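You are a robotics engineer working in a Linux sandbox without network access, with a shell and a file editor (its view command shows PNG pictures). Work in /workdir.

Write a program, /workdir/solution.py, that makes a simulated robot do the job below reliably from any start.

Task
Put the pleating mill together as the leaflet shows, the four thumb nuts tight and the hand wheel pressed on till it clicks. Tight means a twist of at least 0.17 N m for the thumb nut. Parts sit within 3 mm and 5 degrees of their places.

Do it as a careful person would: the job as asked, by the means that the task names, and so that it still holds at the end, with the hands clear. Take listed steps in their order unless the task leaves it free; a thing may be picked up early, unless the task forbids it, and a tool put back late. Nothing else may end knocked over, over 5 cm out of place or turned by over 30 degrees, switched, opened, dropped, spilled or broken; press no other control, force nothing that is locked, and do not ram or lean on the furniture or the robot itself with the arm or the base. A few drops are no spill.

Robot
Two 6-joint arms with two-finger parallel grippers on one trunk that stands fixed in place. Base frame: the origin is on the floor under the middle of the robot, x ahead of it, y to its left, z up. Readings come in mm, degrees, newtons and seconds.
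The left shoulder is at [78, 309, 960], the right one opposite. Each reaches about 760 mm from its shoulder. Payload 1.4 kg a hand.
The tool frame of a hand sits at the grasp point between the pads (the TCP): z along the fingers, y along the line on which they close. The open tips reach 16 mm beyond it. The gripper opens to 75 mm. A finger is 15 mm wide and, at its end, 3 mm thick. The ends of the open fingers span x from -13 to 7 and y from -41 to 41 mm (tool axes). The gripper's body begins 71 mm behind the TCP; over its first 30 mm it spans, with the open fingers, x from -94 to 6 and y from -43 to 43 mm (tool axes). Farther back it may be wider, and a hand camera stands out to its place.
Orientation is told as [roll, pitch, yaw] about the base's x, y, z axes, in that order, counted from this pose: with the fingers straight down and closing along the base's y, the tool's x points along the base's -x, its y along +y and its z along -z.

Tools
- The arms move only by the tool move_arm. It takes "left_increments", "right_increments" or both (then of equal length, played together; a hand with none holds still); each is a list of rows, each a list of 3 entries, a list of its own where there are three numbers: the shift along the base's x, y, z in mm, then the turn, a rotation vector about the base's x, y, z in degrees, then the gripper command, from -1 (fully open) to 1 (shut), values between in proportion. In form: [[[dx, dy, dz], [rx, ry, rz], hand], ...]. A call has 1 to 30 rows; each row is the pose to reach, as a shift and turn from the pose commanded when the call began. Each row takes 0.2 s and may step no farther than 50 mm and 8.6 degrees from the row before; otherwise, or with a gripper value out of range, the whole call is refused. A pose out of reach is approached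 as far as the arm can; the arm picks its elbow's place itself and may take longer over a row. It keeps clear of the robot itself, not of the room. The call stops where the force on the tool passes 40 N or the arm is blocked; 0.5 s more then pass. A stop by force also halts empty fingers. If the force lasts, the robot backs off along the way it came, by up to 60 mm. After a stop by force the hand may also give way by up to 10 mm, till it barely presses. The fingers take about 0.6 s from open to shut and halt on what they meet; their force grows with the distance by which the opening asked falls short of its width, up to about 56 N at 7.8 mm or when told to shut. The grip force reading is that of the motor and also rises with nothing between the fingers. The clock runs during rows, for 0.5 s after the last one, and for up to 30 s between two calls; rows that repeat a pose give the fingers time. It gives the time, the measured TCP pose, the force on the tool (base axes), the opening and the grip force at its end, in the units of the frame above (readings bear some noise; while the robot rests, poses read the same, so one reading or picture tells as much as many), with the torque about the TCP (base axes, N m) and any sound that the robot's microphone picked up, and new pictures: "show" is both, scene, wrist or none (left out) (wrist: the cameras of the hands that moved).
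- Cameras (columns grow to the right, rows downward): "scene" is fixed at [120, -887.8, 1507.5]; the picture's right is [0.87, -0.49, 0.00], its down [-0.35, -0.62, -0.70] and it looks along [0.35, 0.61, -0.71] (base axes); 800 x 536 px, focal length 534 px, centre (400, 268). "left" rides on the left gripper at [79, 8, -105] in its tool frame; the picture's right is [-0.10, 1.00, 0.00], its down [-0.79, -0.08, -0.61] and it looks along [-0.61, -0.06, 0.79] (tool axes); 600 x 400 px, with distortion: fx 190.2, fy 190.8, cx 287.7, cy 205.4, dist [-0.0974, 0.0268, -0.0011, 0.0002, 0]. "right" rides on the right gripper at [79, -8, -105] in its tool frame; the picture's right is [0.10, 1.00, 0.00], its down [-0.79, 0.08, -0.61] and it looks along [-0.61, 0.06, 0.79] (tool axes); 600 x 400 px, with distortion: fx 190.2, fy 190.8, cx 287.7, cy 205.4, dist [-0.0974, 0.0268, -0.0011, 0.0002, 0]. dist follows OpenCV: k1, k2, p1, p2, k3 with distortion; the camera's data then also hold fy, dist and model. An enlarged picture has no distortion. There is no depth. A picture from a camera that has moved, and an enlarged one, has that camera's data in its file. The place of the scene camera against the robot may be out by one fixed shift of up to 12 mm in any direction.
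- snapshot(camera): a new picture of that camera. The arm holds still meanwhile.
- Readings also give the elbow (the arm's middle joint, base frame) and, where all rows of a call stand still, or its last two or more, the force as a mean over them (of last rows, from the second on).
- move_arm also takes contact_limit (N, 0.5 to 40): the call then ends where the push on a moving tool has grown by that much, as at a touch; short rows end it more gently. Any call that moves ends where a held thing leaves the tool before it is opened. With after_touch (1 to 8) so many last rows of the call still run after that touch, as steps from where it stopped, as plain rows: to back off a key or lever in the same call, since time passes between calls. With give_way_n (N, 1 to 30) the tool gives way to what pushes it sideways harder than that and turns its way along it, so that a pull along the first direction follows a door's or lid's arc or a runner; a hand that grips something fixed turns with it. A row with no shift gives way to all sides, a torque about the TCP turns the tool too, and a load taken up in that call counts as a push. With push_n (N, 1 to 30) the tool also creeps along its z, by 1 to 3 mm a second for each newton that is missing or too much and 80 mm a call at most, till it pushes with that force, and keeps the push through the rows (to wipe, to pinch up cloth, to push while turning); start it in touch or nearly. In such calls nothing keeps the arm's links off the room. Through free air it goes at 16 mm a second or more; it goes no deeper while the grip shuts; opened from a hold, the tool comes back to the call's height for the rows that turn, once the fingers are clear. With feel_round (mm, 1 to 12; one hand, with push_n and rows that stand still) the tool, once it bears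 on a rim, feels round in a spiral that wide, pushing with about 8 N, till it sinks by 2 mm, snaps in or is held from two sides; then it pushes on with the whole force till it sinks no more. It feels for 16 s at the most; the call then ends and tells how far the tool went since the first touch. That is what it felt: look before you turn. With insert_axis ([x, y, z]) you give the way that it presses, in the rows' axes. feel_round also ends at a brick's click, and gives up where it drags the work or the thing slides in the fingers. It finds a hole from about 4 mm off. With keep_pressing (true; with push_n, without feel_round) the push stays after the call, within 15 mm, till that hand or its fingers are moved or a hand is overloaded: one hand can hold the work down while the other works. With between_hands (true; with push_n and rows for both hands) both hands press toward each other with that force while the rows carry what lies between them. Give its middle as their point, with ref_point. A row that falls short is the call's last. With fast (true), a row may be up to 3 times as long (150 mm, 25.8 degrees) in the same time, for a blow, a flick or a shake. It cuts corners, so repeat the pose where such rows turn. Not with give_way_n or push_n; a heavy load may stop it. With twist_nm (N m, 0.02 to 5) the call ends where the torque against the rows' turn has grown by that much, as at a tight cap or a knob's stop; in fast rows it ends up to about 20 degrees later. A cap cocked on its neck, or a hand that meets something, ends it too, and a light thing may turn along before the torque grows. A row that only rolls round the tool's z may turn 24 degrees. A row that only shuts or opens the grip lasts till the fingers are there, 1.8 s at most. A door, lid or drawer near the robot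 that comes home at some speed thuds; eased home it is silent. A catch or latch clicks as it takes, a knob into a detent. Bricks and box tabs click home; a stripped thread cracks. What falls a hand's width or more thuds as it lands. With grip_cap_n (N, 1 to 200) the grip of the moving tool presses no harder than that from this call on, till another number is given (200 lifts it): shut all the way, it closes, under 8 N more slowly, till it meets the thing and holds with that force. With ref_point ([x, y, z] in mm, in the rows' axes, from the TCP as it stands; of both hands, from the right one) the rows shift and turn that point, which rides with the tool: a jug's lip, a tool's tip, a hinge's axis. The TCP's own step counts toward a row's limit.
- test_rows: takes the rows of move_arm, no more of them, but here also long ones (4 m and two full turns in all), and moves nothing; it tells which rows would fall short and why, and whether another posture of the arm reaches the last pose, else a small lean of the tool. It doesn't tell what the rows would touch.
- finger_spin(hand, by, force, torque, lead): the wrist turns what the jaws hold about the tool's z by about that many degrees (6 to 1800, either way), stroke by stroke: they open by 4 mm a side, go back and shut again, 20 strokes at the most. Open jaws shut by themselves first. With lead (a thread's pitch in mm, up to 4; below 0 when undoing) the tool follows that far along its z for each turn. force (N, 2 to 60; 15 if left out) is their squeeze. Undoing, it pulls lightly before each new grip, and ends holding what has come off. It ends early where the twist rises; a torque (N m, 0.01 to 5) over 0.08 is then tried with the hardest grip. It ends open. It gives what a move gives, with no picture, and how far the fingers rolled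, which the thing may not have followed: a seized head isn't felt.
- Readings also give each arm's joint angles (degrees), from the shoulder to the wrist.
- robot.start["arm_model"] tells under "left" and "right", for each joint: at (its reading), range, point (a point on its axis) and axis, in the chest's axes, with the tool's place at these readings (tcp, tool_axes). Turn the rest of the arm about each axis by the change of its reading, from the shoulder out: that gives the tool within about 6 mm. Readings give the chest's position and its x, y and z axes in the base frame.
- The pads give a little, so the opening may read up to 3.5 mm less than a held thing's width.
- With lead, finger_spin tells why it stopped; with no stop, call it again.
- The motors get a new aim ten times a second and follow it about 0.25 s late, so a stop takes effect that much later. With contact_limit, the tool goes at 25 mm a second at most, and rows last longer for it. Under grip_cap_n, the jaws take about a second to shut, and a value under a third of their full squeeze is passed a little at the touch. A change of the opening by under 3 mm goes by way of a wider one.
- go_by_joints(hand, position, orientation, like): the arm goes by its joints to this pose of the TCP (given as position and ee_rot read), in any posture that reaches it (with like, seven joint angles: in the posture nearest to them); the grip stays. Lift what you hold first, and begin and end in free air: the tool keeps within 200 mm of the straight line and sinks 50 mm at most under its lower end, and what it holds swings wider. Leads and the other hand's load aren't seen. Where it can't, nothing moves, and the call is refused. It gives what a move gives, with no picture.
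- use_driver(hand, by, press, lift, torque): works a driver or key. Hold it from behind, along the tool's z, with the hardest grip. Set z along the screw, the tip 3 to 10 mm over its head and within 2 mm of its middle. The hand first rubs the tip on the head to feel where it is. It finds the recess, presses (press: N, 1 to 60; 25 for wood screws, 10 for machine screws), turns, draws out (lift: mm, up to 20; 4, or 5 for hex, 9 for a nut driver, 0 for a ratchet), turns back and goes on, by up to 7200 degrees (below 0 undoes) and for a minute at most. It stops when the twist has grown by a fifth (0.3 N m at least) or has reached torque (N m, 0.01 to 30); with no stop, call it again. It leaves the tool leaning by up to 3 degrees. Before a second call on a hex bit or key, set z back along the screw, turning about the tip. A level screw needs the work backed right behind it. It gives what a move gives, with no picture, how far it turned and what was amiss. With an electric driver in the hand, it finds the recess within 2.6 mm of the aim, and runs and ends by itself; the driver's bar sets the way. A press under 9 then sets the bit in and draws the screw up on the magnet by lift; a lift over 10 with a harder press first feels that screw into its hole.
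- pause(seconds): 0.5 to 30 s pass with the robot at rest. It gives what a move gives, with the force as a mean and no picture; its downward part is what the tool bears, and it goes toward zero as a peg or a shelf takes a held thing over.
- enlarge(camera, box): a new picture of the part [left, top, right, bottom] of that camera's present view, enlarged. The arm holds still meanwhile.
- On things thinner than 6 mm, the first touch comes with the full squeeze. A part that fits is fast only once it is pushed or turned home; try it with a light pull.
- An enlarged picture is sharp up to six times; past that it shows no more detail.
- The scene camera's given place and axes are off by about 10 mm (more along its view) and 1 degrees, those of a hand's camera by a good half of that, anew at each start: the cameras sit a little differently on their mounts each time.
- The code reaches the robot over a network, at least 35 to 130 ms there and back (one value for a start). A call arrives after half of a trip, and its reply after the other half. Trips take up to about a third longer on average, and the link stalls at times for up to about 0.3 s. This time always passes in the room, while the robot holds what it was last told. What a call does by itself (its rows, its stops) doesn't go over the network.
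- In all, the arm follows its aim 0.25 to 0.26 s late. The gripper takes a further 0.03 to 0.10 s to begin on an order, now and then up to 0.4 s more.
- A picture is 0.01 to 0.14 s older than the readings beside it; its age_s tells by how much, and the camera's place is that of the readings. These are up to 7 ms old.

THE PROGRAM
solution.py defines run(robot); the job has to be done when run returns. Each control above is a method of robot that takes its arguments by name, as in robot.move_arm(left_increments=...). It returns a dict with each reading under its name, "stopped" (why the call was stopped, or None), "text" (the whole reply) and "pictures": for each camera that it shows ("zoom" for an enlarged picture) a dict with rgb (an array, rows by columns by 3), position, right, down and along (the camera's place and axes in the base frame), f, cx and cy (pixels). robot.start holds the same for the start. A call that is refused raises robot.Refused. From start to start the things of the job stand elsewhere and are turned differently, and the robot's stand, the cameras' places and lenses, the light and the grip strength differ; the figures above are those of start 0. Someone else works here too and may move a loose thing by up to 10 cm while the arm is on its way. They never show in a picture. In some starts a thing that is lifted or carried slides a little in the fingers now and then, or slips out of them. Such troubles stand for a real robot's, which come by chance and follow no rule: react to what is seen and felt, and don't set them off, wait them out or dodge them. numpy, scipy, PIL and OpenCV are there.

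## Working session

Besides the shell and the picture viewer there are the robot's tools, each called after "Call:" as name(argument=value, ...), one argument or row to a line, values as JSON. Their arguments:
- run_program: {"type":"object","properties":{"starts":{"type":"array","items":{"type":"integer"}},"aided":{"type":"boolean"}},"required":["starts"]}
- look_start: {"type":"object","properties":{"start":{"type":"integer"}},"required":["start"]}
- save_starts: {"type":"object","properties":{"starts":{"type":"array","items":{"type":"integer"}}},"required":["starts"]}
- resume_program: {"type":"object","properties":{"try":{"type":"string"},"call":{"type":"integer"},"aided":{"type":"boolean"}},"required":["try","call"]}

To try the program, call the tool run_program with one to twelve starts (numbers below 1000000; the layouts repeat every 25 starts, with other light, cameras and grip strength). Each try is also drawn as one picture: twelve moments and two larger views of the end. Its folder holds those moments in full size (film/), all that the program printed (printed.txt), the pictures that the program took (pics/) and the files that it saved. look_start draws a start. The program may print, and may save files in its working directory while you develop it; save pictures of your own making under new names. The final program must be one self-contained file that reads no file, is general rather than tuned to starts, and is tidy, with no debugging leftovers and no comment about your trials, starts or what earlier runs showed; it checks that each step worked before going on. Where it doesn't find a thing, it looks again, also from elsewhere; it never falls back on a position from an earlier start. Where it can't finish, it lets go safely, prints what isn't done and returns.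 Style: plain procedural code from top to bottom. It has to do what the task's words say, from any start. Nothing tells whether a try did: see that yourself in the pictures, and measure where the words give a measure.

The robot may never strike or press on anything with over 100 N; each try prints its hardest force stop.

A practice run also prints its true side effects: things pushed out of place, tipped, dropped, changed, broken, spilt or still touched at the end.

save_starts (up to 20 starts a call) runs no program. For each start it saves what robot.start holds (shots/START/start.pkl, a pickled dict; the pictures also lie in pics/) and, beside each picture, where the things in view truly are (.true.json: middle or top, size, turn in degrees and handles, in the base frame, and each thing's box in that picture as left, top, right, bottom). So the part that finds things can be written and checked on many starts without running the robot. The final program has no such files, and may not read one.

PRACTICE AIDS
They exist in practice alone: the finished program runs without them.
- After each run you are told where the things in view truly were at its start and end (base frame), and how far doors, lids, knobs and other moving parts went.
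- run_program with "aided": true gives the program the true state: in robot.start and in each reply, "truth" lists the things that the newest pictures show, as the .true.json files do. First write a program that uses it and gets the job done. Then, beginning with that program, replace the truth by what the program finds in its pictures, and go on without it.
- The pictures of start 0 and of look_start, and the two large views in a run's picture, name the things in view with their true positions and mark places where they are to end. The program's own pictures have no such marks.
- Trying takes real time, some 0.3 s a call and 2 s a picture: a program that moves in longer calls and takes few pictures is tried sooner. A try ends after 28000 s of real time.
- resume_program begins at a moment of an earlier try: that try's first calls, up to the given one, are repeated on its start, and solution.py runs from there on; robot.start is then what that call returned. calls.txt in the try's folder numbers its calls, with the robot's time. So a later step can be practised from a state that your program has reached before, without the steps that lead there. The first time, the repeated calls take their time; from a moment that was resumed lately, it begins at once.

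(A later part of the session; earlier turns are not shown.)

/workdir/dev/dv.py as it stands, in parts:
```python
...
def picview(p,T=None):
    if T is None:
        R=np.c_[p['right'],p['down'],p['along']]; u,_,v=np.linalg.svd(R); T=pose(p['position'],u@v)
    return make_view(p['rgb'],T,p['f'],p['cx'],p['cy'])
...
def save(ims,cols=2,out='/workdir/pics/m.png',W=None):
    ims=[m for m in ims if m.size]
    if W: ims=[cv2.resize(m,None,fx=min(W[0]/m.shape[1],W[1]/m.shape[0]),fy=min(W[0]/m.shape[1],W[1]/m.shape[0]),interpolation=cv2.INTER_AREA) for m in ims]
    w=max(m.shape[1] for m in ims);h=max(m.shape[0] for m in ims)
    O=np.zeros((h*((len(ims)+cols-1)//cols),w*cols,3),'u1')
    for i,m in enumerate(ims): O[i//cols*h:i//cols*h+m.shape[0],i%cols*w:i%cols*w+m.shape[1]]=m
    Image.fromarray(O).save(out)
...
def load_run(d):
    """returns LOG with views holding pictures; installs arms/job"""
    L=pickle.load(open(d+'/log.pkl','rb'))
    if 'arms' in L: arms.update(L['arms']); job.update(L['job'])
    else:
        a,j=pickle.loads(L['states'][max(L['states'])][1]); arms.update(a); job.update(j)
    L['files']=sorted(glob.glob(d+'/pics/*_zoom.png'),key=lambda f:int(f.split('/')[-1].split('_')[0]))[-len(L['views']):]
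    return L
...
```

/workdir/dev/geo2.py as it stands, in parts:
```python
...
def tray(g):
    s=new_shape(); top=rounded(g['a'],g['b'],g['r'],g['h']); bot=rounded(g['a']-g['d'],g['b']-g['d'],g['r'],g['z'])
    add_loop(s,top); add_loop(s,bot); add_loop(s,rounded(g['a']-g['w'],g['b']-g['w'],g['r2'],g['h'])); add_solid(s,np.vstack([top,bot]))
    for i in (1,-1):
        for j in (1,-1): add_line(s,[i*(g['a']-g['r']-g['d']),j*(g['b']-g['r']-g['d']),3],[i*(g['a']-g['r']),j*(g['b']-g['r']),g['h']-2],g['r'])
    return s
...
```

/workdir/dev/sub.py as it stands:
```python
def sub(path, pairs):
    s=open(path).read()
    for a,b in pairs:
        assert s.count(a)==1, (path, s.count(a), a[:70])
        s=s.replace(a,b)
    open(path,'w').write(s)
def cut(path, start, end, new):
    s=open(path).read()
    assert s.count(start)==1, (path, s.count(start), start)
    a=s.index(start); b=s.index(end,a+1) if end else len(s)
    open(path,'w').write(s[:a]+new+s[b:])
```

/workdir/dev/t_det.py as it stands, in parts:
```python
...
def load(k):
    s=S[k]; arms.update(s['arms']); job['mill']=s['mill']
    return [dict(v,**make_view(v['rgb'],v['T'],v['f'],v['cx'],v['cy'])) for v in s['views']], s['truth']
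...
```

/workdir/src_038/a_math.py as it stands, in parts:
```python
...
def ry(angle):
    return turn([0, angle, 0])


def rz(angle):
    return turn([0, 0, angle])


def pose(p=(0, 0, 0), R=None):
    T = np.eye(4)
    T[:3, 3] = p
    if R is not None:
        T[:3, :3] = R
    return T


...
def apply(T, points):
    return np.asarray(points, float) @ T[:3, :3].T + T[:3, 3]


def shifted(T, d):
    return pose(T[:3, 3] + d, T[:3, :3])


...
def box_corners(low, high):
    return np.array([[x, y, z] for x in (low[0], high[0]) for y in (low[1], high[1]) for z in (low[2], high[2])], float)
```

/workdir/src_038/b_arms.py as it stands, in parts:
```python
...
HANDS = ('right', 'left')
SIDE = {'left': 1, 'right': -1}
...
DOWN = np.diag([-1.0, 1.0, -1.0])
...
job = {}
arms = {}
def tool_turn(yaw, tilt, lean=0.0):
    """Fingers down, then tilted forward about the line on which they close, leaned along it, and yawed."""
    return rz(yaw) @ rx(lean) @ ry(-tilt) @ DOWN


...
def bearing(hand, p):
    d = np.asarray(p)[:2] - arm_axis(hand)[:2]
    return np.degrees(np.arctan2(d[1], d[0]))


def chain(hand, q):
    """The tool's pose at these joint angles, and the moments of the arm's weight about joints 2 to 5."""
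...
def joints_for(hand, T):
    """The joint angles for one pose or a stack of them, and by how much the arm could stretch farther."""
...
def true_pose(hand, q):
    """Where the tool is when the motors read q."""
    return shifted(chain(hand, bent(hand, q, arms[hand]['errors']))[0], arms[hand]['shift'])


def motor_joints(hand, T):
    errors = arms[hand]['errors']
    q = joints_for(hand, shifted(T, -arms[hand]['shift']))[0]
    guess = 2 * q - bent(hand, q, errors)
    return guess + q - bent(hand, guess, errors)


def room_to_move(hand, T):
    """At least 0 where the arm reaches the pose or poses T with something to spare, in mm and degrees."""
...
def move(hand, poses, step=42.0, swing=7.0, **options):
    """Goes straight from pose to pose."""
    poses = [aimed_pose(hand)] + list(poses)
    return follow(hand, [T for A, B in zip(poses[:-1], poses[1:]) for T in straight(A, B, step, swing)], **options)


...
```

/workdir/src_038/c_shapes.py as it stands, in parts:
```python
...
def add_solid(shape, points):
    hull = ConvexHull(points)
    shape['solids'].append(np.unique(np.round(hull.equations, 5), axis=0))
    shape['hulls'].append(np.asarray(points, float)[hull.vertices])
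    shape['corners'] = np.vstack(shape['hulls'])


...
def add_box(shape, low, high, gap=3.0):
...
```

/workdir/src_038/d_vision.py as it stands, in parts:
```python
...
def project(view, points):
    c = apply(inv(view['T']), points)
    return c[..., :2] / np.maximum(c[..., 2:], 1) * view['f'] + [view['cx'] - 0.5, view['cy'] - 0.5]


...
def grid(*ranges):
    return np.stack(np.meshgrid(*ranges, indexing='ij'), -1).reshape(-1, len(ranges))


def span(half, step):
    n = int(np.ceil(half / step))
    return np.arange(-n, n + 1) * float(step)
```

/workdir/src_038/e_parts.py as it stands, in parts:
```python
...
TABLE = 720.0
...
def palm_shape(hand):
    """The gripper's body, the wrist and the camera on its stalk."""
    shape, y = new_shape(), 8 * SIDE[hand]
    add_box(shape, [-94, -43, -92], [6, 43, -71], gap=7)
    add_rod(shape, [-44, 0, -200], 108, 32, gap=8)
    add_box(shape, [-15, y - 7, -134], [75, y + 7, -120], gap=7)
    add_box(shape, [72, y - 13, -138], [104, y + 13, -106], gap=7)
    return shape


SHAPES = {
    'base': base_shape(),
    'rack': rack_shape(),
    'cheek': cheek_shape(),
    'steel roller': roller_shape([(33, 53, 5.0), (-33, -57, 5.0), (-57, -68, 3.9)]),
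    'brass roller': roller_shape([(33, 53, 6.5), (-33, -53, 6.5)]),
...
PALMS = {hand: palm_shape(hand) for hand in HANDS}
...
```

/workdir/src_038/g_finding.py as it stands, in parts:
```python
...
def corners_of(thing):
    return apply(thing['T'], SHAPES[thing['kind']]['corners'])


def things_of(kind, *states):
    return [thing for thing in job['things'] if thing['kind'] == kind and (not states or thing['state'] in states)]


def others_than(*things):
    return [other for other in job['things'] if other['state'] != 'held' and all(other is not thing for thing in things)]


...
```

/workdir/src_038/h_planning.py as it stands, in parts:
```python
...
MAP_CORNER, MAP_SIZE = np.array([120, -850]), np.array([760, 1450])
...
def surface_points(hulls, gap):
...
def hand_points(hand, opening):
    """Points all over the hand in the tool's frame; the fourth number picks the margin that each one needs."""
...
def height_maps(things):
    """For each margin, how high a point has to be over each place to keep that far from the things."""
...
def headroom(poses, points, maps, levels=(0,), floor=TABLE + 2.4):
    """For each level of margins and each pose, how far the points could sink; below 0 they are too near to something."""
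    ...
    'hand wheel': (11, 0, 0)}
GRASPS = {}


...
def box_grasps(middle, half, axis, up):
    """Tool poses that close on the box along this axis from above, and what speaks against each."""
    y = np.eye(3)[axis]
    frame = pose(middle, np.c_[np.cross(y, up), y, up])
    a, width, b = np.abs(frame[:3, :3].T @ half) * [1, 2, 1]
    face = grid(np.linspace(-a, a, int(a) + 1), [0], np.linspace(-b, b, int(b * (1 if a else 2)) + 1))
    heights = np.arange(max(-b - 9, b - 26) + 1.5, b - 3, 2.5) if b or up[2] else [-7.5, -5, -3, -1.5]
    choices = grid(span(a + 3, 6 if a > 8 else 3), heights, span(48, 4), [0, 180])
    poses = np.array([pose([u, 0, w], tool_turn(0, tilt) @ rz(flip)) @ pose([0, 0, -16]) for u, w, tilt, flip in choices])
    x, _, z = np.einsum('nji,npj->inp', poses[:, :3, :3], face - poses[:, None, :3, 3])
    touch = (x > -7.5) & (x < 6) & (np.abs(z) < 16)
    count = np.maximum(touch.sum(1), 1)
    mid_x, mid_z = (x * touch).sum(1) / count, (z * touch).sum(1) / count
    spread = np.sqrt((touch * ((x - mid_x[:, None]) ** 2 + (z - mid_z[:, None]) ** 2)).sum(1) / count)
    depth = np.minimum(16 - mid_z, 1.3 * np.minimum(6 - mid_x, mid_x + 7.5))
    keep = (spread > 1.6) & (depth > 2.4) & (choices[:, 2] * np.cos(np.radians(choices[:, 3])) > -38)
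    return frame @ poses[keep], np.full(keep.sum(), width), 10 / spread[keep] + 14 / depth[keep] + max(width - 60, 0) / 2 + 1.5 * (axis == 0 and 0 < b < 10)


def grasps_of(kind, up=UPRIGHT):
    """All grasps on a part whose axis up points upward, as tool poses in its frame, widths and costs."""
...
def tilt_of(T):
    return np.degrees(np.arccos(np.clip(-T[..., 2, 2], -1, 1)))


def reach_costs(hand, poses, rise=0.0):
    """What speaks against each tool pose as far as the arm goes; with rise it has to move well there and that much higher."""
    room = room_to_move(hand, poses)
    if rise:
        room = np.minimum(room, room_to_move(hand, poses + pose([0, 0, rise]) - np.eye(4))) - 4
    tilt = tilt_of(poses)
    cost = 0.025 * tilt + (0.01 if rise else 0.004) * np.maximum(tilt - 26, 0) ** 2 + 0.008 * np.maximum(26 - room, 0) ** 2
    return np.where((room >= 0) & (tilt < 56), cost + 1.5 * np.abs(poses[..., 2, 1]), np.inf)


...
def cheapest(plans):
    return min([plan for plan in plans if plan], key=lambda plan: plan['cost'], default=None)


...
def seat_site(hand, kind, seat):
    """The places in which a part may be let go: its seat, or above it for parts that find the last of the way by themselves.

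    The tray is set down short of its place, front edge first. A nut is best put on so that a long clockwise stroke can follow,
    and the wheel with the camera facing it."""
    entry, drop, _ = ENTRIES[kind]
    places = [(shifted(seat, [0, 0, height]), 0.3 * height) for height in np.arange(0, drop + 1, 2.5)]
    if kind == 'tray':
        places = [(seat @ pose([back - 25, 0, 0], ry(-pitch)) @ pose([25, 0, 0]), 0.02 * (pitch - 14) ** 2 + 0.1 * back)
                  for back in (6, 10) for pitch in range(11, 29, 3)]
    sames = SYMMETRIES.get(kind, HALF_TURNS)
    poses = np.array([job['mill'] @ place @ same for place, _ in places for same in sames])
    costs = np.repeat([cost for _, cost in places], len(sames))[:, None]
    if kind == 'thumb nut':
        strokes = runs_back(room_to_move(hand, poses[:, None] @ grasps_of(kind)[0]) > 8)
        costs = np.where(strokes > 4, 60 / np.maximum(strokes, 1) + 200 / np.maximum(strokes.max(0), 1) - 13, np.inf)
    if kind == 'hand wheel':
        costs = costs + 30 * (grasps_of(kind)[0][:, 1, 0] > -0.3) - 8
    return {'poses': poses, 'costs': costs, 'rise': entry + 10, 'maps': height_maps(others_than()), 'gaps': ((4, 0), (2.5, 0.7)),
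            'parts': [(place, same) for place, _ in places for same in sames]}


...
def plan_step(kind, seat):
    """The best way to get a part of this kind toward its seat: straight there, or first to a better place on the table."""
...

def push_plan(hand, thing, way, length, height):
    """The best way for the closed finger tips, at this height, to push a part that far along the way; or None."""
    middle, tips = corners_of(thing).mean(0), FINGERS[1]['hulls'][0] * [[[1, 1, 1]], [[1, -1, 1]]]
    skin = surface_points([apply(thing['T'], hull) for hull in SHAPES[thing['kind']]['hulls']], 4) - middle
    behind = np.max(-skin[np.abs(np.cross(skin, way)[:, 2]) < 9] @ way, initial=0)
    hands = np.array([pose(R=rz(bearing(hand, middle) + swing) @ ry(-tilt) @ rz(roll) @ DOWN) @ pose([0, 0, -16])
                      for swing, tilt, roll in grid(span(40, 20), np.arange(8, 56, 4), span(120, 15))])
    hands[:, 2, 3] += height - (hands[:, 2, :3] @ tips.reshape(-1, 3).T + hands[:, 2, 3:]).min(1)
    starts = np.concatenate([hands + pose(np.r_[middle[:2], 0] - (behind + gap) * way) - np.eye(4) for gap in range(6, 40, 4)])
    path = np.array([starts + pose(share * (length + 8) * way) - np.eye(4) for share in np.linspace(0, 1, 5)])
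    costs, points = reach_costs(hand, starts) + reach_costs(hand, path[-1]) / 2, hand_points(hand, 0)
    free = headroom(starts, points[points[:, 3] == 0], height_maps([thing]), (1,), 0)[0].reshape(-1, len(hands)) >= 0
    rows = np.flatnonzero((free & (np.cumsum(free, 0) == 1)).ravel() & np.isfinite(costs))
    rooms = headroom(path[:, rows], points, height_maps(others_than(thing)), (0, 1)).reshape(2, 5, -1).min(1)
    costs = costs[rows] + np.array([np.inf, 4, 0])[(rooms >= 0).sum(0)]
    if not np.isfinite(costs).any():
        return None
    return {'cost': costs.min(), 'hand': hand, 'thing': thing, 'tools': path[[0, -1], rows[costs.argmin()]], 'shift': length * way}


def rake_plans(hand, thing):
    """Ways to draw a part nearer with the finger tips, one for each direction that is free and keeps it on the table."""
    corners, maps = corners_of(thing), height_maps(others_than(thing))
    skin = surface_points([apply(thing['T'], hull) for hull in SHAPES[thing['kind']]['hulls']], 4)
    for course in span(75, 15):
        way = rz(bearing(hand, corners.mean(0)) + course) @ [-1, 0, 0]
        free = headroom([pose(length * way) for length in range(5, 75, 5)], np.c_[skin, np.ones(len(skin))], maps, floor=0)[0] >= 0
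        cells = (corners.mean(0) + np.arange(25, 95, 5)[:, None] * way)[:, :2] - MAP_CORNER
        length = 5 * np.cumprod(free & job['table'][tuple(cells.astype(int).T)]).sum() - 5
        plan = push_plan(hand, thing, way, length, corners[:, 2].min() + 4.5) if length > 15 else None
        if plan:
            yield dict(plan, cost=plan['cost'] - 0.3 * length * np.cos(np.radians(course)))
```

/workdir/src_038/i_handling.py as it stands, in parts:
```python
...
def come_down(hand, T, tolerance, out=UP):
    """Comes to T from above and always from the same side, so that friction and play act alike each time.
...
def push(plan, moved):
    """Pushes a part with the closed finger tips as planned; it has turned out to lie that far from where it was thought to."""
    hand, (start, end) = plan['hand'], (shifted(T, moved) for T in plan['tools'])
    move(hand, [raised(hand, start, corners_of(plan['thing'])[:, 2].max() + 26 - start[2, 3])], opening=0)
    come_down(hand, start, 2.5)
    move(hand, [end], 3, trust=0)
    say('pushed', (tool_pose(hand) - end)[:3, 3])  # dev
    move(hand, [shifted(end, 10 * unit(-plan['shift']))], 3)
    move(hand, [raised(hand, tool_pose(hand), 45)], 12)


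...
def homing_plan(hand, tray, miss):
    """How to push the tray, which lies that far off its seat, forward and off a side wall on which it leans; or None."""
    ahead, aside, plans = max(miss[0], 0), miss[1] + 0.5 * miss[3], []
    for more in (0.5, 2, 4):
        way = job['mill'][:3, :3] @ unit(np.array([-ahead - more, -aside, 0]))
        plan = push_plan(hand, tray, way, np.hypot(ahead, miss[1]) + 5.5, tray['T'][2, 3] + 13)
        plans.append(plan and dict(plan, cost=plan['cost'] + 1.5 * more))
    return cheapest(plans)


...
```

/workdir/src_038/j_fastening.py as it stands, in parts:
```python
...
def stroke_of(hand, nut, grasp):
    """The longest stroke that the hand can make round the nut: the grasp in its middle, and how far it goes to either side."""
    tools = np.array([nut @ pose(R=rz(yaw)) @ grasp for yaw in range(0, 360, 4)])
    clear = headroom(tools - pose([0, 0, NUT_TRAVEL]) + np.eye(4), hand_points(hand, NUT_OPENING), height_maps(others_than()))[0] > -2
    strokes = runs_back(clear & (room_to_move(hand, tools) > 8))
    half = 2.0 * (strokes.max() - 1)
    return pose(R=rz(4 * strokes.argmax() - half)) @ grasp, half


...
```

Call:
run_program(
  starts=[0],
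  aided=true,
)

```text
start 0: the program ran to its end; ended at 12 s after 12 calls; force stops 0; side effects: none; picture: runs/039_start0/film.png
truly, at the start (base frame, mm): steel roller middle [501.0, -353.0, 743.0], turned -16.0 degrees; brass roller middle [557.0, -366.0, 745.0], turned -21.0 degrees; slotted cheek middle [637.0, -11.0, 749.0], turned -7.0 degrees; pressure bar middle [405.0, 146.0, 726.0], turned -106.0 degrees; side guide middle [538.0, 26.0, 728.0], turned 81.0 degrees; slotted cheek middle [667.0, -287.0, 749.0], turned -125.0 degrees; pressure bar middle [534.0, 195.0, 726.0], turned 101.0 degrees; side guide middle [496.0, -46.0, 728.0], turned 127.0 degrees; feed block middle [630.0, 142.0, 738.0], turned 72.0 degrees; catch tray middle [523.0, -493.0, 731.0], turned 77.0 degrees; top plate middle [452.0, -626.0, 732.0], turned -73.0 degrees; die spring middle [386.0, 17.0, 730.0], turned -152.0 degrees; die spring middle [403.0, 99.0, 730.0], turned -146.0 degrees; die spring middle [427.0, -217.0, 730.0], turned 162.0 degrees; die spring middle [453.0, 198.0, 730.0], turned 54.0 degrees; hand wheel middle [445.0, -323.0, 747.0], turned 91.0 degrees
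truly, at the end (base frame, mm): steel roller middle [501.0, -353.0, 743.0], turned -16.0 degrees; brass roller middle [557.0, -366.0, 745.0], turned -21.0 degrees; slotted cheek middle [637.0, -11.0, 749.0], turned -7.0 degrees; pressure bar middle [405.0, 146.0, 726.0], turned -106.0 degrees; side guide middle [538.0, 26.0, 728.0], turned 81.0 degrees; slotted cheek middle [667.0, -287.0, 749.0], turned -125.0 degrees; pressure bar middle [534.0, 195.0, 726.0], turned 101.0 degrees; side guide middle [496.0, -46.0, 728.0], turned 127.0 degrees; feed block middle [630.0, 142.0, 738.0], turned 72.0 degrees; catch tray middle [523.0, -493.0, 731.0], turned 77.0 degrees; top plate middle [452.0, -626.0, 732.0], turned -73.0 degrees; die spring middle [386.0, 17.0, 730.0], turned -152.0 degrees; die spring middle [403.0, 99.0, 730.0], turned -146.0 degrees; die spring middle [427.0, -217.0, 730.0], turned 162.0 degrees; die spring middle [453.0, 198.0, 730.0], turned 54.0 degrees; hand wheel middle [445.0, -323.0, 747.0], turned 91.0 degrees
wall 18 cpu 1 views 0
```

```bash
cd /workdir; cat > /tmp/c.py <<'E'
exec(open('/workdir/dev/dv.py').read())
ims=[]
for k in range(3):
    z,T,M=pickle.load(open('runs/039_start0/cam%d.pkl'%k,'rb'))
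    v=picview(z); print(z['rgb'].shape,z['f'])
    img=z['rgb'].copy()
    for h in PALMS['right']['hulls'][2:]:
        u=project(v,apply(T,h)); cv2.polylines(img,[cv2.convexHull(u.astype(np.int32))],True,(0,255,0),1)
    u=project(v,(T@M)[None,:3,3])[0]; cv2.circle(img,u.astype(int),3,(255,0,0),-1)
    ims.append(img)
save(ims,2)
E
python /tmp/c.py
```

```text
(536, 800, 3) 3213.7
(536, 800, 3) 3213.7
(536, 800, 3) 3213.7
```

View /workdir/pics/m.png

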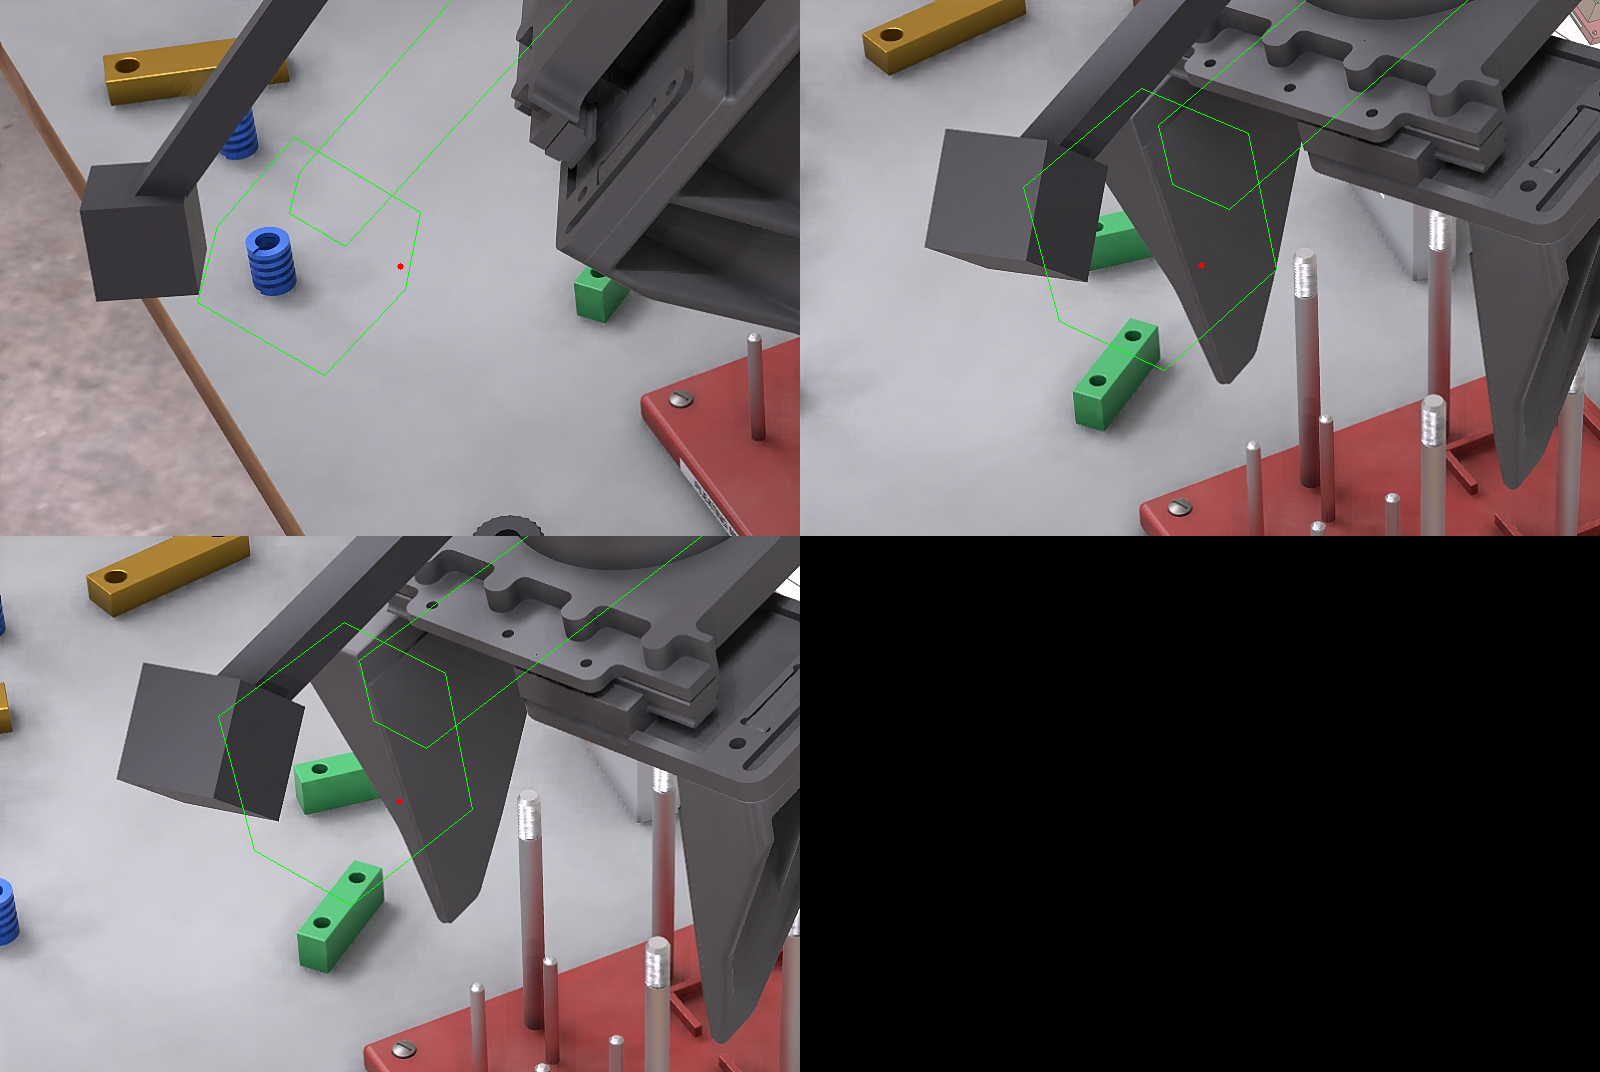

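```bash
cd /workdir; cat src/c_shapes.py | head -50; grep -n 'PALMS' src/*.py; cat src/a_math.py | sed -n 1,84p | grep -n 'def ' ; cat dev/sub.py
```

```text
# ---------------------------------------------------------------- shapes
# A shape has edge samples (point, tangent, radius: a radius other than 0 stands for the outline of a
# cylinder round that point) and convex solids, which hide edges and which the hand must keep clear of.

def new_shape():
    return {'edges': np.zeros((0, 7)), 'solids': [], 'hulls': [], 'corners': np.zeros((0, 3))}


def add_line(shape, a, b, radius=0.0, gap=3.0):
    a, b = np.array(a, float), np.array(b, float)
    n = max(1, int(round(norm(b - a) / gap)))
    points = a + (b - a) * ((np.arange(n) + 0.5) / n)[:, None]
    for r in {radius, -radius}:
        rows = np.c_[points, np.tile(unit(b - a), (n, 1)), np.full(n, r)]
        shape['edges'] = np.vstack([shape['edges'], rows])


def ring(centre, radius, n, axis=2):
    a = (np.arange(n) + 0.5) * 2 * np.pi / n
    return np.array(centre, float) + radius * np.roll(np.c_[np.cos(a), np.sin(a), 0 * a], axis - 2, 1)


def add_circle(shape, centre, radius, axis=2, gap=2.2):
    n = max(8, int(round(2 * np.pi * radius / gap)))
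    points = ring(centre, radius, n, axis)
    tangents = np.cross(np.eye(3)[axis], points - centre) / radius
    shape['edges'] = np.vstack([shape['edges'], np.c_[points, tangents, np.zeros(n)]])


def add_solid(shape, points):
    hull = ConvexHull(points)
    shape['solids'].append(np.unique(np.round(hull.equations, 5), axis=0))
    shape['hulls'].append(np.asarray(points, float)[hull.vertices])
    shape['corners'] = np.vstack(shape['hulls'])


def add_loop(shape, points, radius=0.0, gap=3.0):
    for a, b in zip(points, np.roll(points, -1, 0)):
        add_line(shape, a, b, radius, gap)


def rectangle(x0, x1, y0, y1, z):
    return np.array([[x0, y0, z], [x1, y0, z], [x1, y1, z], [x0, y1, z]], float)


def add_box(shape, low, high, gap=3.0):
    bottom, top = (rectangle(low[0], high[0], low[1], high[1], z) for z in (low[2], high[2]))
    add_loop(shape, bottom, gap=gap)
    add_loop(shape, top, gap=gap)
    for a, b in zip(bottom, top):
src/e_parts.py:186:PALMS = {hand: palm_shape(hand) for hand in HANDS}
src/h_planning.py:25:        palm = np.vstack([PALMS[hand]['corners'], surface_points(PALMS[hand]['hulls'], 9)])
10:def turn(vector):
14:def turn_of(R):
18:def rx(angle):
22:def ry(angle):
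26:def rz(angle):
30:def pose(p=(0, 0, 0), R=None):
38:def inv(T):
42:def apply(T, points):
46:def shifted(T, d):
50:def nudged(T, x):
55:def offset(A, B):
61:def norm(v):
65:def unit(v):
69:def wrap(angle, period=360):
73:def yaw_of(T):
77:def lean_of(T):
81:def box_corners(low, high):
def sub(path, pairs):
    s=open(path).read()
    for a,b in pairs:
        assert s.count(a)==1, (path, s.count(a), a[:70])
        s=s.replace(a,b)
    open(path,'w').write(s)
def cut(path, start, end, new):
    s=open(path).read()
    assert s.count(start)==1, (path, s.count(start), start)
    a=s.index(start); b=s.index(end,a+1) if end else len(s)
    open(path,'w').write(s[:a]+new+s[b:])
```

```bash
cd /workdir; cat > /tmp/e.py <<'E'
exec(open('dev/sub.py').read())
sub('src/e_parts.py',[("""    add_box(shape, [72, y - 13, -138], [104, y + 13, -106], gap=7)
""","""    add_solid(shape, apply(pose([79, y, -105], rz(5.7 * SIDE[hand]) @ ry(-37.7)), box_corners([-12, -12, -27], [12, 12, 0])))
""")])
sub('src/h_planning.py',[("heights, span(48, 4), [0, 180])","heights, span(52, 4), [0, 180])"),
("(room >= 0) & (tilt < 56)","(room >= 0) & (tilt < steepest)"),
("def reach_costs(hand, poses, rise=0.0):","def reach_costs(hand, poses, rise=0.0, steepest=56):"),
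("room_to_move(hand, poses[:, None] @ grasps_of(kind)[0]) > 8)","room_to_move(hand, poses[:, None] @ grasps_of(kind)[0]) > STROKE_ROOM)"),
("GRASPS = {}\n","STROKE_ROOM = 15\nGRASPS = {}\n"),
('''def push_plan(hand, thing, way, length, height):
    """The best way for the closed finger tips, at this height, to push a part that far along the way; or None."""
''','''def push_plan(hand, thing, way, length, height, hands):
    """The best way for the closed finger tips, at this height and held like one of the hands, to push a part that far along the way; or None."""
'''),
("""    hands = np.array([pose(R=rz(bearing(hand, middle) + swing) @ ry(-tilt) @ rz(roll) @ DOWN) @ pose([0, 0, -16])
                      for swing, tilt, roll in grid(span(40, 20), np.arange(8, 56, 4), span(120, 15))])
""","""    hands = np.array(hands) @ pose([0, 0, -16])
"""),
("reach_costs(hand, starts) + reach_costs(hand, path[-1]) / 2,","reach_costs(hand, starts, 0, 66) + reach_costs(hand, path[-1], 0, 66) / 2,"),
])
cut('src/h_planning.py','def rake_plans',None,'''def rake_plans(hand, thing):
    """Ways to draw a part nearer with the flat front of the fingers, one for each direction that is free and keeps it on the table."""
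    corners, maps = corners_of(thing), height_maps(others_than(thing))
    skin = surface_points([apply(thing['T'], hull) for hull in SHAPES[thing['kind']]['hulls']], 4)
    for course in span(75, 7.5):
        yaw = bearing(hand, corners.mean(0)) + course
        way = rz(yaw) @ [-1, 0, 0]
        free = headroom([pose(length * way) for length in range(5, 75, 5)], np.c_[skin, np.ones(len(skin))], maps, floor=0)[0] >= 0
        cells = (corners.mean(0) + np.arange(25, 95, 5)[:, None] * way)[:, :2] - MAP_CORNER
        length = 5 * np.cumprod(free & (job['table'][tuple(cells.astype(int).T)] > 0)).sum() - 5
        hands = [pose(R=tool_turn(yaw, tilt)) for tilt in range(0, 36, 4)]
        hands += [pose(R=tool_turn(yaw, 0, lean) @ rz(roll)) @ pose([0, 0, 8]) for lean, roll in grid(span(64, 4), span(30, 15))]
        plan = push_plan(hand, thing, way, length, corners[:, 2].min() + 4.5, hands) if length > 15 else None
        if plan:
            yield dict(plan, cost=plan['cost'] - 0.3 * length * np.cos(np.radians(course)))
''')
sub('src/i_handling.py',[("""    for more in (0.5, 2, 4):
""","""    hands = [pose(R=rz(bearing(hand, tray['T'][:3, 3]) + swing) @ ry(-tilt) @ rz(roll) @ DOWN)
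             for swing, tilt, roll in grid(span(40, 20), np.arange(8, 56, 4), span(120, 15))]
    for more in (0.5, 2, 4):
"""),("tray['T'][2, 3] + 13)","tray['T'][2, 3] + 13, hands)")])
sub('src/j_fastening.py',[("(room_to_move(hand, tools) > 8)","(room_to_move(hand, tools) > STROKE_ROOM)")])
E
python /tmp/e.py; cat > dev/t_far.py <<'E'
exec(open('/workdir/dev/dv.py').read())
def say(*a): pass
L=load_run('runs/038_start16')
def sh(p): return 'none' if p is None else '%s c%.1f %s'%('DIR' if 'place' in p else 'askew' if p.get('askew') else 'rel',p['cost'],[(round(tilt_of(T)),round(room_to_move(p['hand'],T))) for T in p['tools']])
for kind in sys.argv[1:]:
  nut=things_of('thumb nut','loose')[0] if things_of('thumb nut','loose') else nut
  nut['kind']=kind
  job['table'][:]=1
  for d in (660,675,690,698,705,712,720,730):
    nut['T']=pose([60+d,-330,TABLE]); t=time.time()
    p=plan_step(kind,pose([-26,-43,94.4 if kind=='thumb nut' else 130])); t1=time.time()
    r=cheapest(rake_plans('right',nut))
    print(kind,d,sh(p),p and p['grasp'][:3,3],'| rake',sh(r),r and r['shift'],'%.0f %.0f'%(t1-t,time.time()-t1),flush=True)
E
python dev/t_far.py 'thumb nut' spring
```

```text
thumb nut 660 DIR c18.4 [(44, 14), (44, 31)] [-8.11  0.   19.01] | rake rel c0.5 [(40, 14), (40, 15)] [-13.95  63.48   0.  ] 2 4
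thumb nut 675 DIR c21.0 [(48, 14), (48, 32)] [-8.89  0.   18.21] | rake rel c2.7 [(44, 9), (44, 14)] [-14.02  63.47   0.  ] 2 4
thumb nut 690 DIR c27.0 [(48, 2), (48, 31)] [-11.89   0.    18.21] | rake rel c6.6 [(52, 4), (52, 31)] [-14.08  63.46   0.  ] 1 4
thumb nut 698 none None | rake rel c10.1 [(60, 4), (60, 31)] [-14.11  63.45   0.  ] 1 3
thumb nut 705 none None | rake rel c13.0 [(64, 1), (64, 28)] [-14.14  63.44   0.  ] 1 3
thumb nut 712 none None | rake none None 1 3
thumb nut 720 none None | rake none None 1 3
thumb nut 730 none None | rake none None 1 3
spring 660 DIR c12.7 [(44, 15), (44, 60)] [ 8.11  0.   19.51] | rake rel c0.0 [(44, 8), (44, 28)] [-22.12  61.12   0.  ] 1 3
spring 675 DIR c15.4 [(48, 14), (48, 107)] [-8.89  0.   18.71] | rake rel c2.4 [(44, 11), (44, 13)] [-14.02  63.47   0.  ] 1 3
spring 690 rel c20.0 [(52, 12), (52, 36)] [ 9.61  0.   22.85] | rake rel c6.0 [(52, 5), (52, 33)] [-14.08  63.46   0.  ] 1 3
spring 698 rel c22.2 [(52, 4), (52, 36)] [ 9.61  0.   22.85] | rake rel c9.0 [(60, 7), (60, 34)] [-19.5 -62.    0. ] 1 3
spring 705 askew c27.3 [(53, 0), (52, 36)] [ 9.61  0.   22.85] | rake rel c11.4 [(60, 0), (60, 27)] [-19.48 -62.01   0.  ] 1 4
spring 712 askew c30.8 [(55, 1), (52, 36)] [ 9.61  0.   25.35] | rake none None 1 4
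spring 720 none None | rake none None 1 4
spring 730 none None | rake none None 1 4
```

```bash
cd /workdir; cat > /tmp/t.py <<'E'
exec(open('/workdir/dev/dv.py').read())
def say(*a): pass
L=load_run('runs/038_start16')
print(arms['right']['shift'],arms['right']['errors'])
arms['right'].pop('skin',None)
G,W,C=grasps_of('thumb nut')
maps=height_maps([])
for g,c in zip(G,C):
    if tilt_of(g)>47 and g[0,2]>0:
        T=pose([758,-300,TABLE])@g
        print(round(tilt_of(g)),g[:3,3],g[0,0].round(1),round(c,1),headroom(T,hand_points('right',43),maps)[0,0],room_to_move('right',T).round(1))
E
python /tmp/t.py; sed -n '/^def nut_shape/,/^def /p' src/e_parts.py
```

```text
[16.71 -1.29 -2.03] [-0.63 -0.39  0.87  2.96 -0.61  3.02  0.03 -0.02  0.54 -0.07  0.51 -3.9  -2.65 -0.13  0.06 -0.3   1.15  0.07 -1.13]
48 [-11.89   0.    18.21] -0.7 8.8 0.64111328125 -5.5
52 [-12.61   0.    17.35] -0.6 9.2 0.37188720703125 7.5
48 [-8.89  0.   18.21] -0.7 6.3 0.64111328125 -8.5
52 [-9.61  0.   17.35] -0.6 6.4 0.37188720703125 4.5
48 [-8.89  0.   20.71] -0.7 7.9 3.14111328125 -8.4
52 [-9.61  0.   19.85] -0.6 7.9 2.87188720703125 4.7
48 [-8.89  0.   23.21] -0.7 10.6 5.64111328125 -8.3
def nut_shape():
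    shape = new_shape()
    add_rod(shape, [0, 0, 5], 11, 11.7, gap=1.5)
    add_rod(shape, [0, 0, 0], 5, 7.7, ends=(0,), gap=1.5)
    for z in (0, 16):
        add_circle(shape, [0, 0, z], 4.0, gap=1.5)
    return shape


def wheel_shape():
```

```bash
cd /workdir; python - <<'E'
exec(open('dev/sub.py').read())
sub('dev/dv.py',[("    L['files']=sorted","    for a in arms.values(): a.pop('skin',None)\n    L['files']=sorted")])
E
python dev/t_far.py 'thumb nut' spring
```

```text
thumb nut 660 DIR c18.4 [(44, 14), (44, 31)] [-8.11  0.   19.01] | rake rel c0.5 [(40, 14), (40, 15)] [-13.95  63.48   0.  ] 2 4
thumb nut 675 DIR c21.0 [(48, 14), (48, 32)] [-8.89  0.   18.21] | rake rel c2.7 [(44, 9), (44, 14)] [-14.02  63.47   0.  ] 1 4
thumb nut 690 rel c24.2 [(52, 12), (52, 37)] [ 9.61  0.   17.35] | rake rel c6.6 [(52, 4), (52, 31)] [-14.08  63.46   0.  ] 1 4
thumb nut 698 rel c26.5 [(52, 4), (52, 37)] [ 9.61  0.   17.35] | rake rel c10.1 [(60, 4), (60, 31)] [-14.11  63.45   0.  ] 1 4
thumb nut 705 none None | rake rel c13.0 [(64, 1), (64, 28)] [-14.14  63.44   0.  ] 2 4
thumb nut 712 none None | rake none None 1 4
thumb nut 720 none None | rake none None 1 4
thumb nut 730 none None | rake none None 1 4
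spring 660 DIR c12.7 [(44, 15), (44, 60)] [ 8.11  0.   19.51] | rake rel c0.0 [(44, 8), (44, 28)] [-22.12  61.12   0.  ] 2 4
spring 675 DIR c15.4 [(48, 14), (48, 107)] [-8.89  0.   18.71] | rake rel c2.4 [(44, 11), (44, 13)] [-14.02  63.47   0.  ] 1 4
spring 690 rel c18.2 [(52, 12), (52, 41)] [ 9.61  0.   17.85] | rake rel c6.0 [(52, 5), (52, 33)] [-14.08  63.46   0.  ] 1 4
spring 698 rel c20.5 [(52, 4), (52, 41)] [ 9.61  0.   17.85] | rake rel c9.0 [(60, 7), (60, 34)] [-19.5 -62.    0. ] 1 4
spring 705 askew c27.3 [(53, 0), (52, 40)] [ 9.61  0.   22.85] | rake rel c11.4 [(60, 0), (60, 27)] [-19.48 -62.01   0.  ] 1 4
spring 712 askew c30.8 [(55, 1), (52, 40)] [ 9.61  0.   25.35] | rake none None 1 4
spring 720 none None | rake none None 1 4
spring 730 none None | rake none None 2 4
```

```bash
cd /workdir; cat > /tmp/t.py <<'E'
exec(open('/workdir/dev/dv.py').read())
np.set_printoptions(precision=1)
def say(*a): pass
osc=pickle.load(open('/tmp/osc.pkl','rb'))
out=[]
for d in sorted(glob.glob('runs/03[3-8]_*')):
    try: L=load_run(d)
    except Exception: continue
    s=''
    for h in HANDS:
        T=pose([60+698-9.6,300*SIDE[h],737.4],tool_turn(0,52))
        q=motor_joints(h,T); s+=' | %s nominal %.0f read %.0f room %.0f e3 %.1f e4 %.1f'%(h[0],joints_for(h,T)[1],joints_for(h,chain(h,q)[0])[1],room_to_move(h,T),arms[h]['errors'][2],arms[h]['errors'][3])
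    if d[5:8] in('038','035'): print(d[5:],s)
    for r in osc:
        if r[0]==d[5:] and r[1]>60: out.append((r[3],joints_for(r[2],true_pose(r[2],r[6]))[1],r[4]))
o=np.array(out)
edges=[-50,8,14,20,30,500]
for a,b in zip(edges,edges[1:]):
    print('read',a,b,[('%d:%.1f'%(len(x),np.percentile(x,85)) if len(x) else '-') for x in [o[(o[:,0]>=a)&(o[:,0]<b)&(o[:,1]>=c)&(o[:,1]<e),2] for c,e in zip(edges,edges[1:])]])
E
python /tmp/t.py
```

```text
035_start225  | r nominal 9 read 0 room -8 e3 -0.0 e4 -2.5 | l nominal 9 read 15 room 5 e3 1.0 e4 0.9
035_start236  | r nominal 9 read 39 room 5 e3 0.7 e4 7.1 | l nominal 9 read 4 room -0 e3 0.6 e4 -1.8
035_start51  | r nominal 9 read 26 room 5 e3 0.5 e4 3.8 | l nominal 9 read 13 room 5 e3 0.9 e4 0.5
035_start53  | r nominal 9 read 14 room 5 e3 0.5 e4 0.8 | l nominal 9 read 24 room 5 e3 1.0 e4 3.1
035_start56  | r nominal 9 read 18 room 5 e3 0.2 e4 2.1 | l nominal 9 read 19 room 5 e3 0.8 e4 2.0
035_start57  | r nominal 9 read 10 room 5 e3 0.3 e4 0.3 | l nominal 9 read 21 room 5 e3 0.9 e4 2.5
035_start58  | r nominal 9 read 2 room -2 e3 0.4 e4 -2.0 | l nominal 9 read 18 room 5 e3 0.6 e4 2.0
035_start60  | r nominal 9 read 17 room 5 e3 0.4 e4 2.0 | l nominal 9 read 5 room 2 e3 0.6 e4 -1.3
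038_start12  | r nominal 9 read 0 room -4 e3 0.2 e4 -2.1 | l nominal 9 read 17 room 5 e3 1.0 e4 1.5
038_start13  | r nominal 9 read 10 room 5 e3 0.3 e4 0.2 | l nominal 9 read 13 room 5 e3 0.6 e4 0.7
038_start14  | r nominal 9 read 12 room 5 e3 0.1 e4 0.7 | l nominal 9 read 19 room 5 e3 0.5 e4 2.2
038_start15  | r nominal 9 read 19 room 5 e3 0.4 e4 2.1 | l nominal 9 read 0 room -14 e3 0.1 e4 -4.3
038_start16  | r nominal 9 read 24 room 5 e3 0.9 e4 3.0 | l nominal 9 read 20 room 5 e3 0.6 e4 2.5
038_start17  | r nominal 9 read 8 room 5 e3 0.7 e4 -0.6 | l nominal 9 read 0 room -9 e3 0.1 e4 -3.2
038_start18  | r nominal 9 read 0 room -9 e3 0.8 e4 -4.1 | l nominal 9 read 20 room 5 e3 0.6 e4 2.6
038_start19  | r nominal 9 read 17 room 5 e3 0.3 e4 1.5 | l nominal 9 read 8 room 5 e3 1.0 e4 -0.6
read -50 8 ['7:1.0', '10:5.9', '6:7.5', '-', '-']
read 8 14 ['1:0.6', '6:2.2', '20:1.3', '17:1.5', '-']
read 14 20 ['2:0.3', '28:0.6', '19:0.8', '68:0.9', '10:0.5']
read 20 30 ['1:0.5', '33:1.1', '121:0.9', '93:0.9', '55:0.6']
read 30 500 ['5:0.5', '17:0.8', '43:0.8', '182:0.9', '1231:0.6']
```

```bash
cd /workdir; cat > /tmp/e.py <<'E'
exec(open('dev/sub.py').read())
sub('src/h_planning.py',[
('''def push_plan(hand, thing, way, length, height, hands):
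    """The best way for the closed finger tips, at this height and held like one of the hands, to push a part that far along the way; or None."""
''','''def push_plan(hand, thing, way, length, height, turns, dip=0):
    """The best way for the closed finger tips, at this height, to push a part that far along the way; or None.

    The hand may be yawed, tilted and rolled by one of the turns, and may come to bear on the part over the last dip of its way down."""
'''),
("""    hands = np.array(hands) @ pose([0, 0, -16])
""","""    hands = np.array([pose(R=rz(yaw) @ ry(-tilt) @ rz(roll) @ DOWN) @ pose([dip, 0, -16]) for yaw, tilt, roll in turns])
"""),
("height_maps([thing]), (1,), 0)[0].reshape(-1, len(hands)) >= 0","height_maps([thing]), (1,), 0)[0].reshape(-1, len(hands)) >= -dip"),
("'shift': length * way}","'shift': length * way, 'dip': dip}"),
('with the flat front of the fingers,','with the broad back of a finger,'),
("span(75, 7.5):","span(75, 15):"),
("""        hands = [pose(R=tool_turn(yaw, tilt)) for tilt in range(0, 36, 4)]
        hands += [pose(R=tool_turn(yaw, 0, lean) @ rz(roll)) @ pose([0, 0, 8]) for lean, roll in grid(span(64, 4), span(30, 15))]
        plan = push_plan(hand, thing, way, length, corners[:, 2].min() + 4.5, hands) if length > 15 else None
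""","""        height = max(min(corners[:, 2].max() - 8, corners[:, 2].min() + 12), corners[:, 2].min() + 4.5)
        plan = push_plan(hand, thing, way, length, height, grid([yaw], np.arange(0, 66, 2), [-90, 90]), 6) if length > 15 else None
"""),
])
sub('src/i_handling.py',[("""    hands = [pose(R=rz(bearing(hand, tray['T'][:3, 3]) + swing) @ ry(-tilt) @ rz(roll) @ DOWN)
             for swing, tilt, roll in grid(span(40, 20), np.arange(8, 56, 4), span(120, 15))]
""","""    turns = grid(bearing(hand, tray['T'][:3, 3]) + span(40, 20), np.arange(8, 56, 4), span(120, 15))
"""),("tray['T'][2, 3] + 13, hands)","tray['T'][2, 3] + 13, turns)"),
("""    come_down(hand, start, 2.5)
    move(hand, [end], 3, trust=0)
""","""    come_down(hand, shifted(start, [0, 0, plan['dip']]), 2.5)
    move(hand, [start, end], 3, trust=0)
""")])
sub('dev/t_far.py',[("(660,675,690,698,705,712,720,730)","(660,690,705,720,730,740)")])
E
python /tmp/e.py; python dev/t_far.py 'thumb nut' spring; sed -n 81,84p src/a_math.py; grep -n -A4 'def grid\|def span' src/*.py
```

```text
thumb nut 660 DIR c18.4 [(44, 14), (44, 31)] [-8.11  0.   19.01] | rake rel c-14.1 [(44, 21), (44, 54)] [-64.93   2.95   0.  ] 2 2
thumb nut 690 rel c24.2 [(52, 12), (52, 37)] [ 9.61  0.   17.35] | rake rel c-10.5 [(52, 18), (52, 27)] [-62.    19.53   0.  ] 1 2
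thumb nut 705 none None | rake rel c-7.4 [(54, 7), (54, 28)] [-62.01  19.48   0.  ] 1 2
thumb nut 720 none None | rake none None 1 2
thumb nut 730 none None | rake none None 1 2
thumb nut 740 none None | rake none None 0 2
spring 660 DIR c12.7 [(44, 15), (44, 60)] [ 8.11  0.   19.51] | rake rel c-14.5 [(42, 19), (42, 55)] [-64.93   2.95   0.  ] 1 2
spring 690 rel c18.2 [(52, 12), (52, 41)] [ 9.61  0.   17.85] | rake rel c-11.2 [(50, 18), (50, 26)] [-62.    19.53   0.  ] 1 2
spring 705 askew c27.3 [(53, 0), (52, 40)] [ 9.61  0.   22.85] | rake rel c-8.7 [(54, 12), (54, 28)] [-62.01  19.48   0.  ] 1 2
spring 720 none None | rake rel c-3.4 [(58, 0), (58, 30)] [-62.03  19.42   0.  ] 1 2
spring 730 none None | rake none None 1 2
spring 740 none None | rake none None 0 2
def box_corners(low, high):
    return np.array([[x, y, z] for x in (low[0], high[0]) for y in (low[1], high[1]) for z in (low[2], high[2])], float)


src/d_vision.py:171:def grid(*ranges):
src/d_vision.py-172-    return np.stack(np.meshgrid(*ranges, indexing='ij'), -1).reshape(-1, len(ranges))
src/d_vision.py-173-
src/d_vision.py-174-
src/d_vision.py:175:def span(half, step):
src/d_vision.py-176-    n = int(np.ceil(half / step))
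src/d_vision.py-177-    return np.arange(-n, n + 1) * float(step)
src/d_vision.py-178-
src/d_vision.py-179-
```

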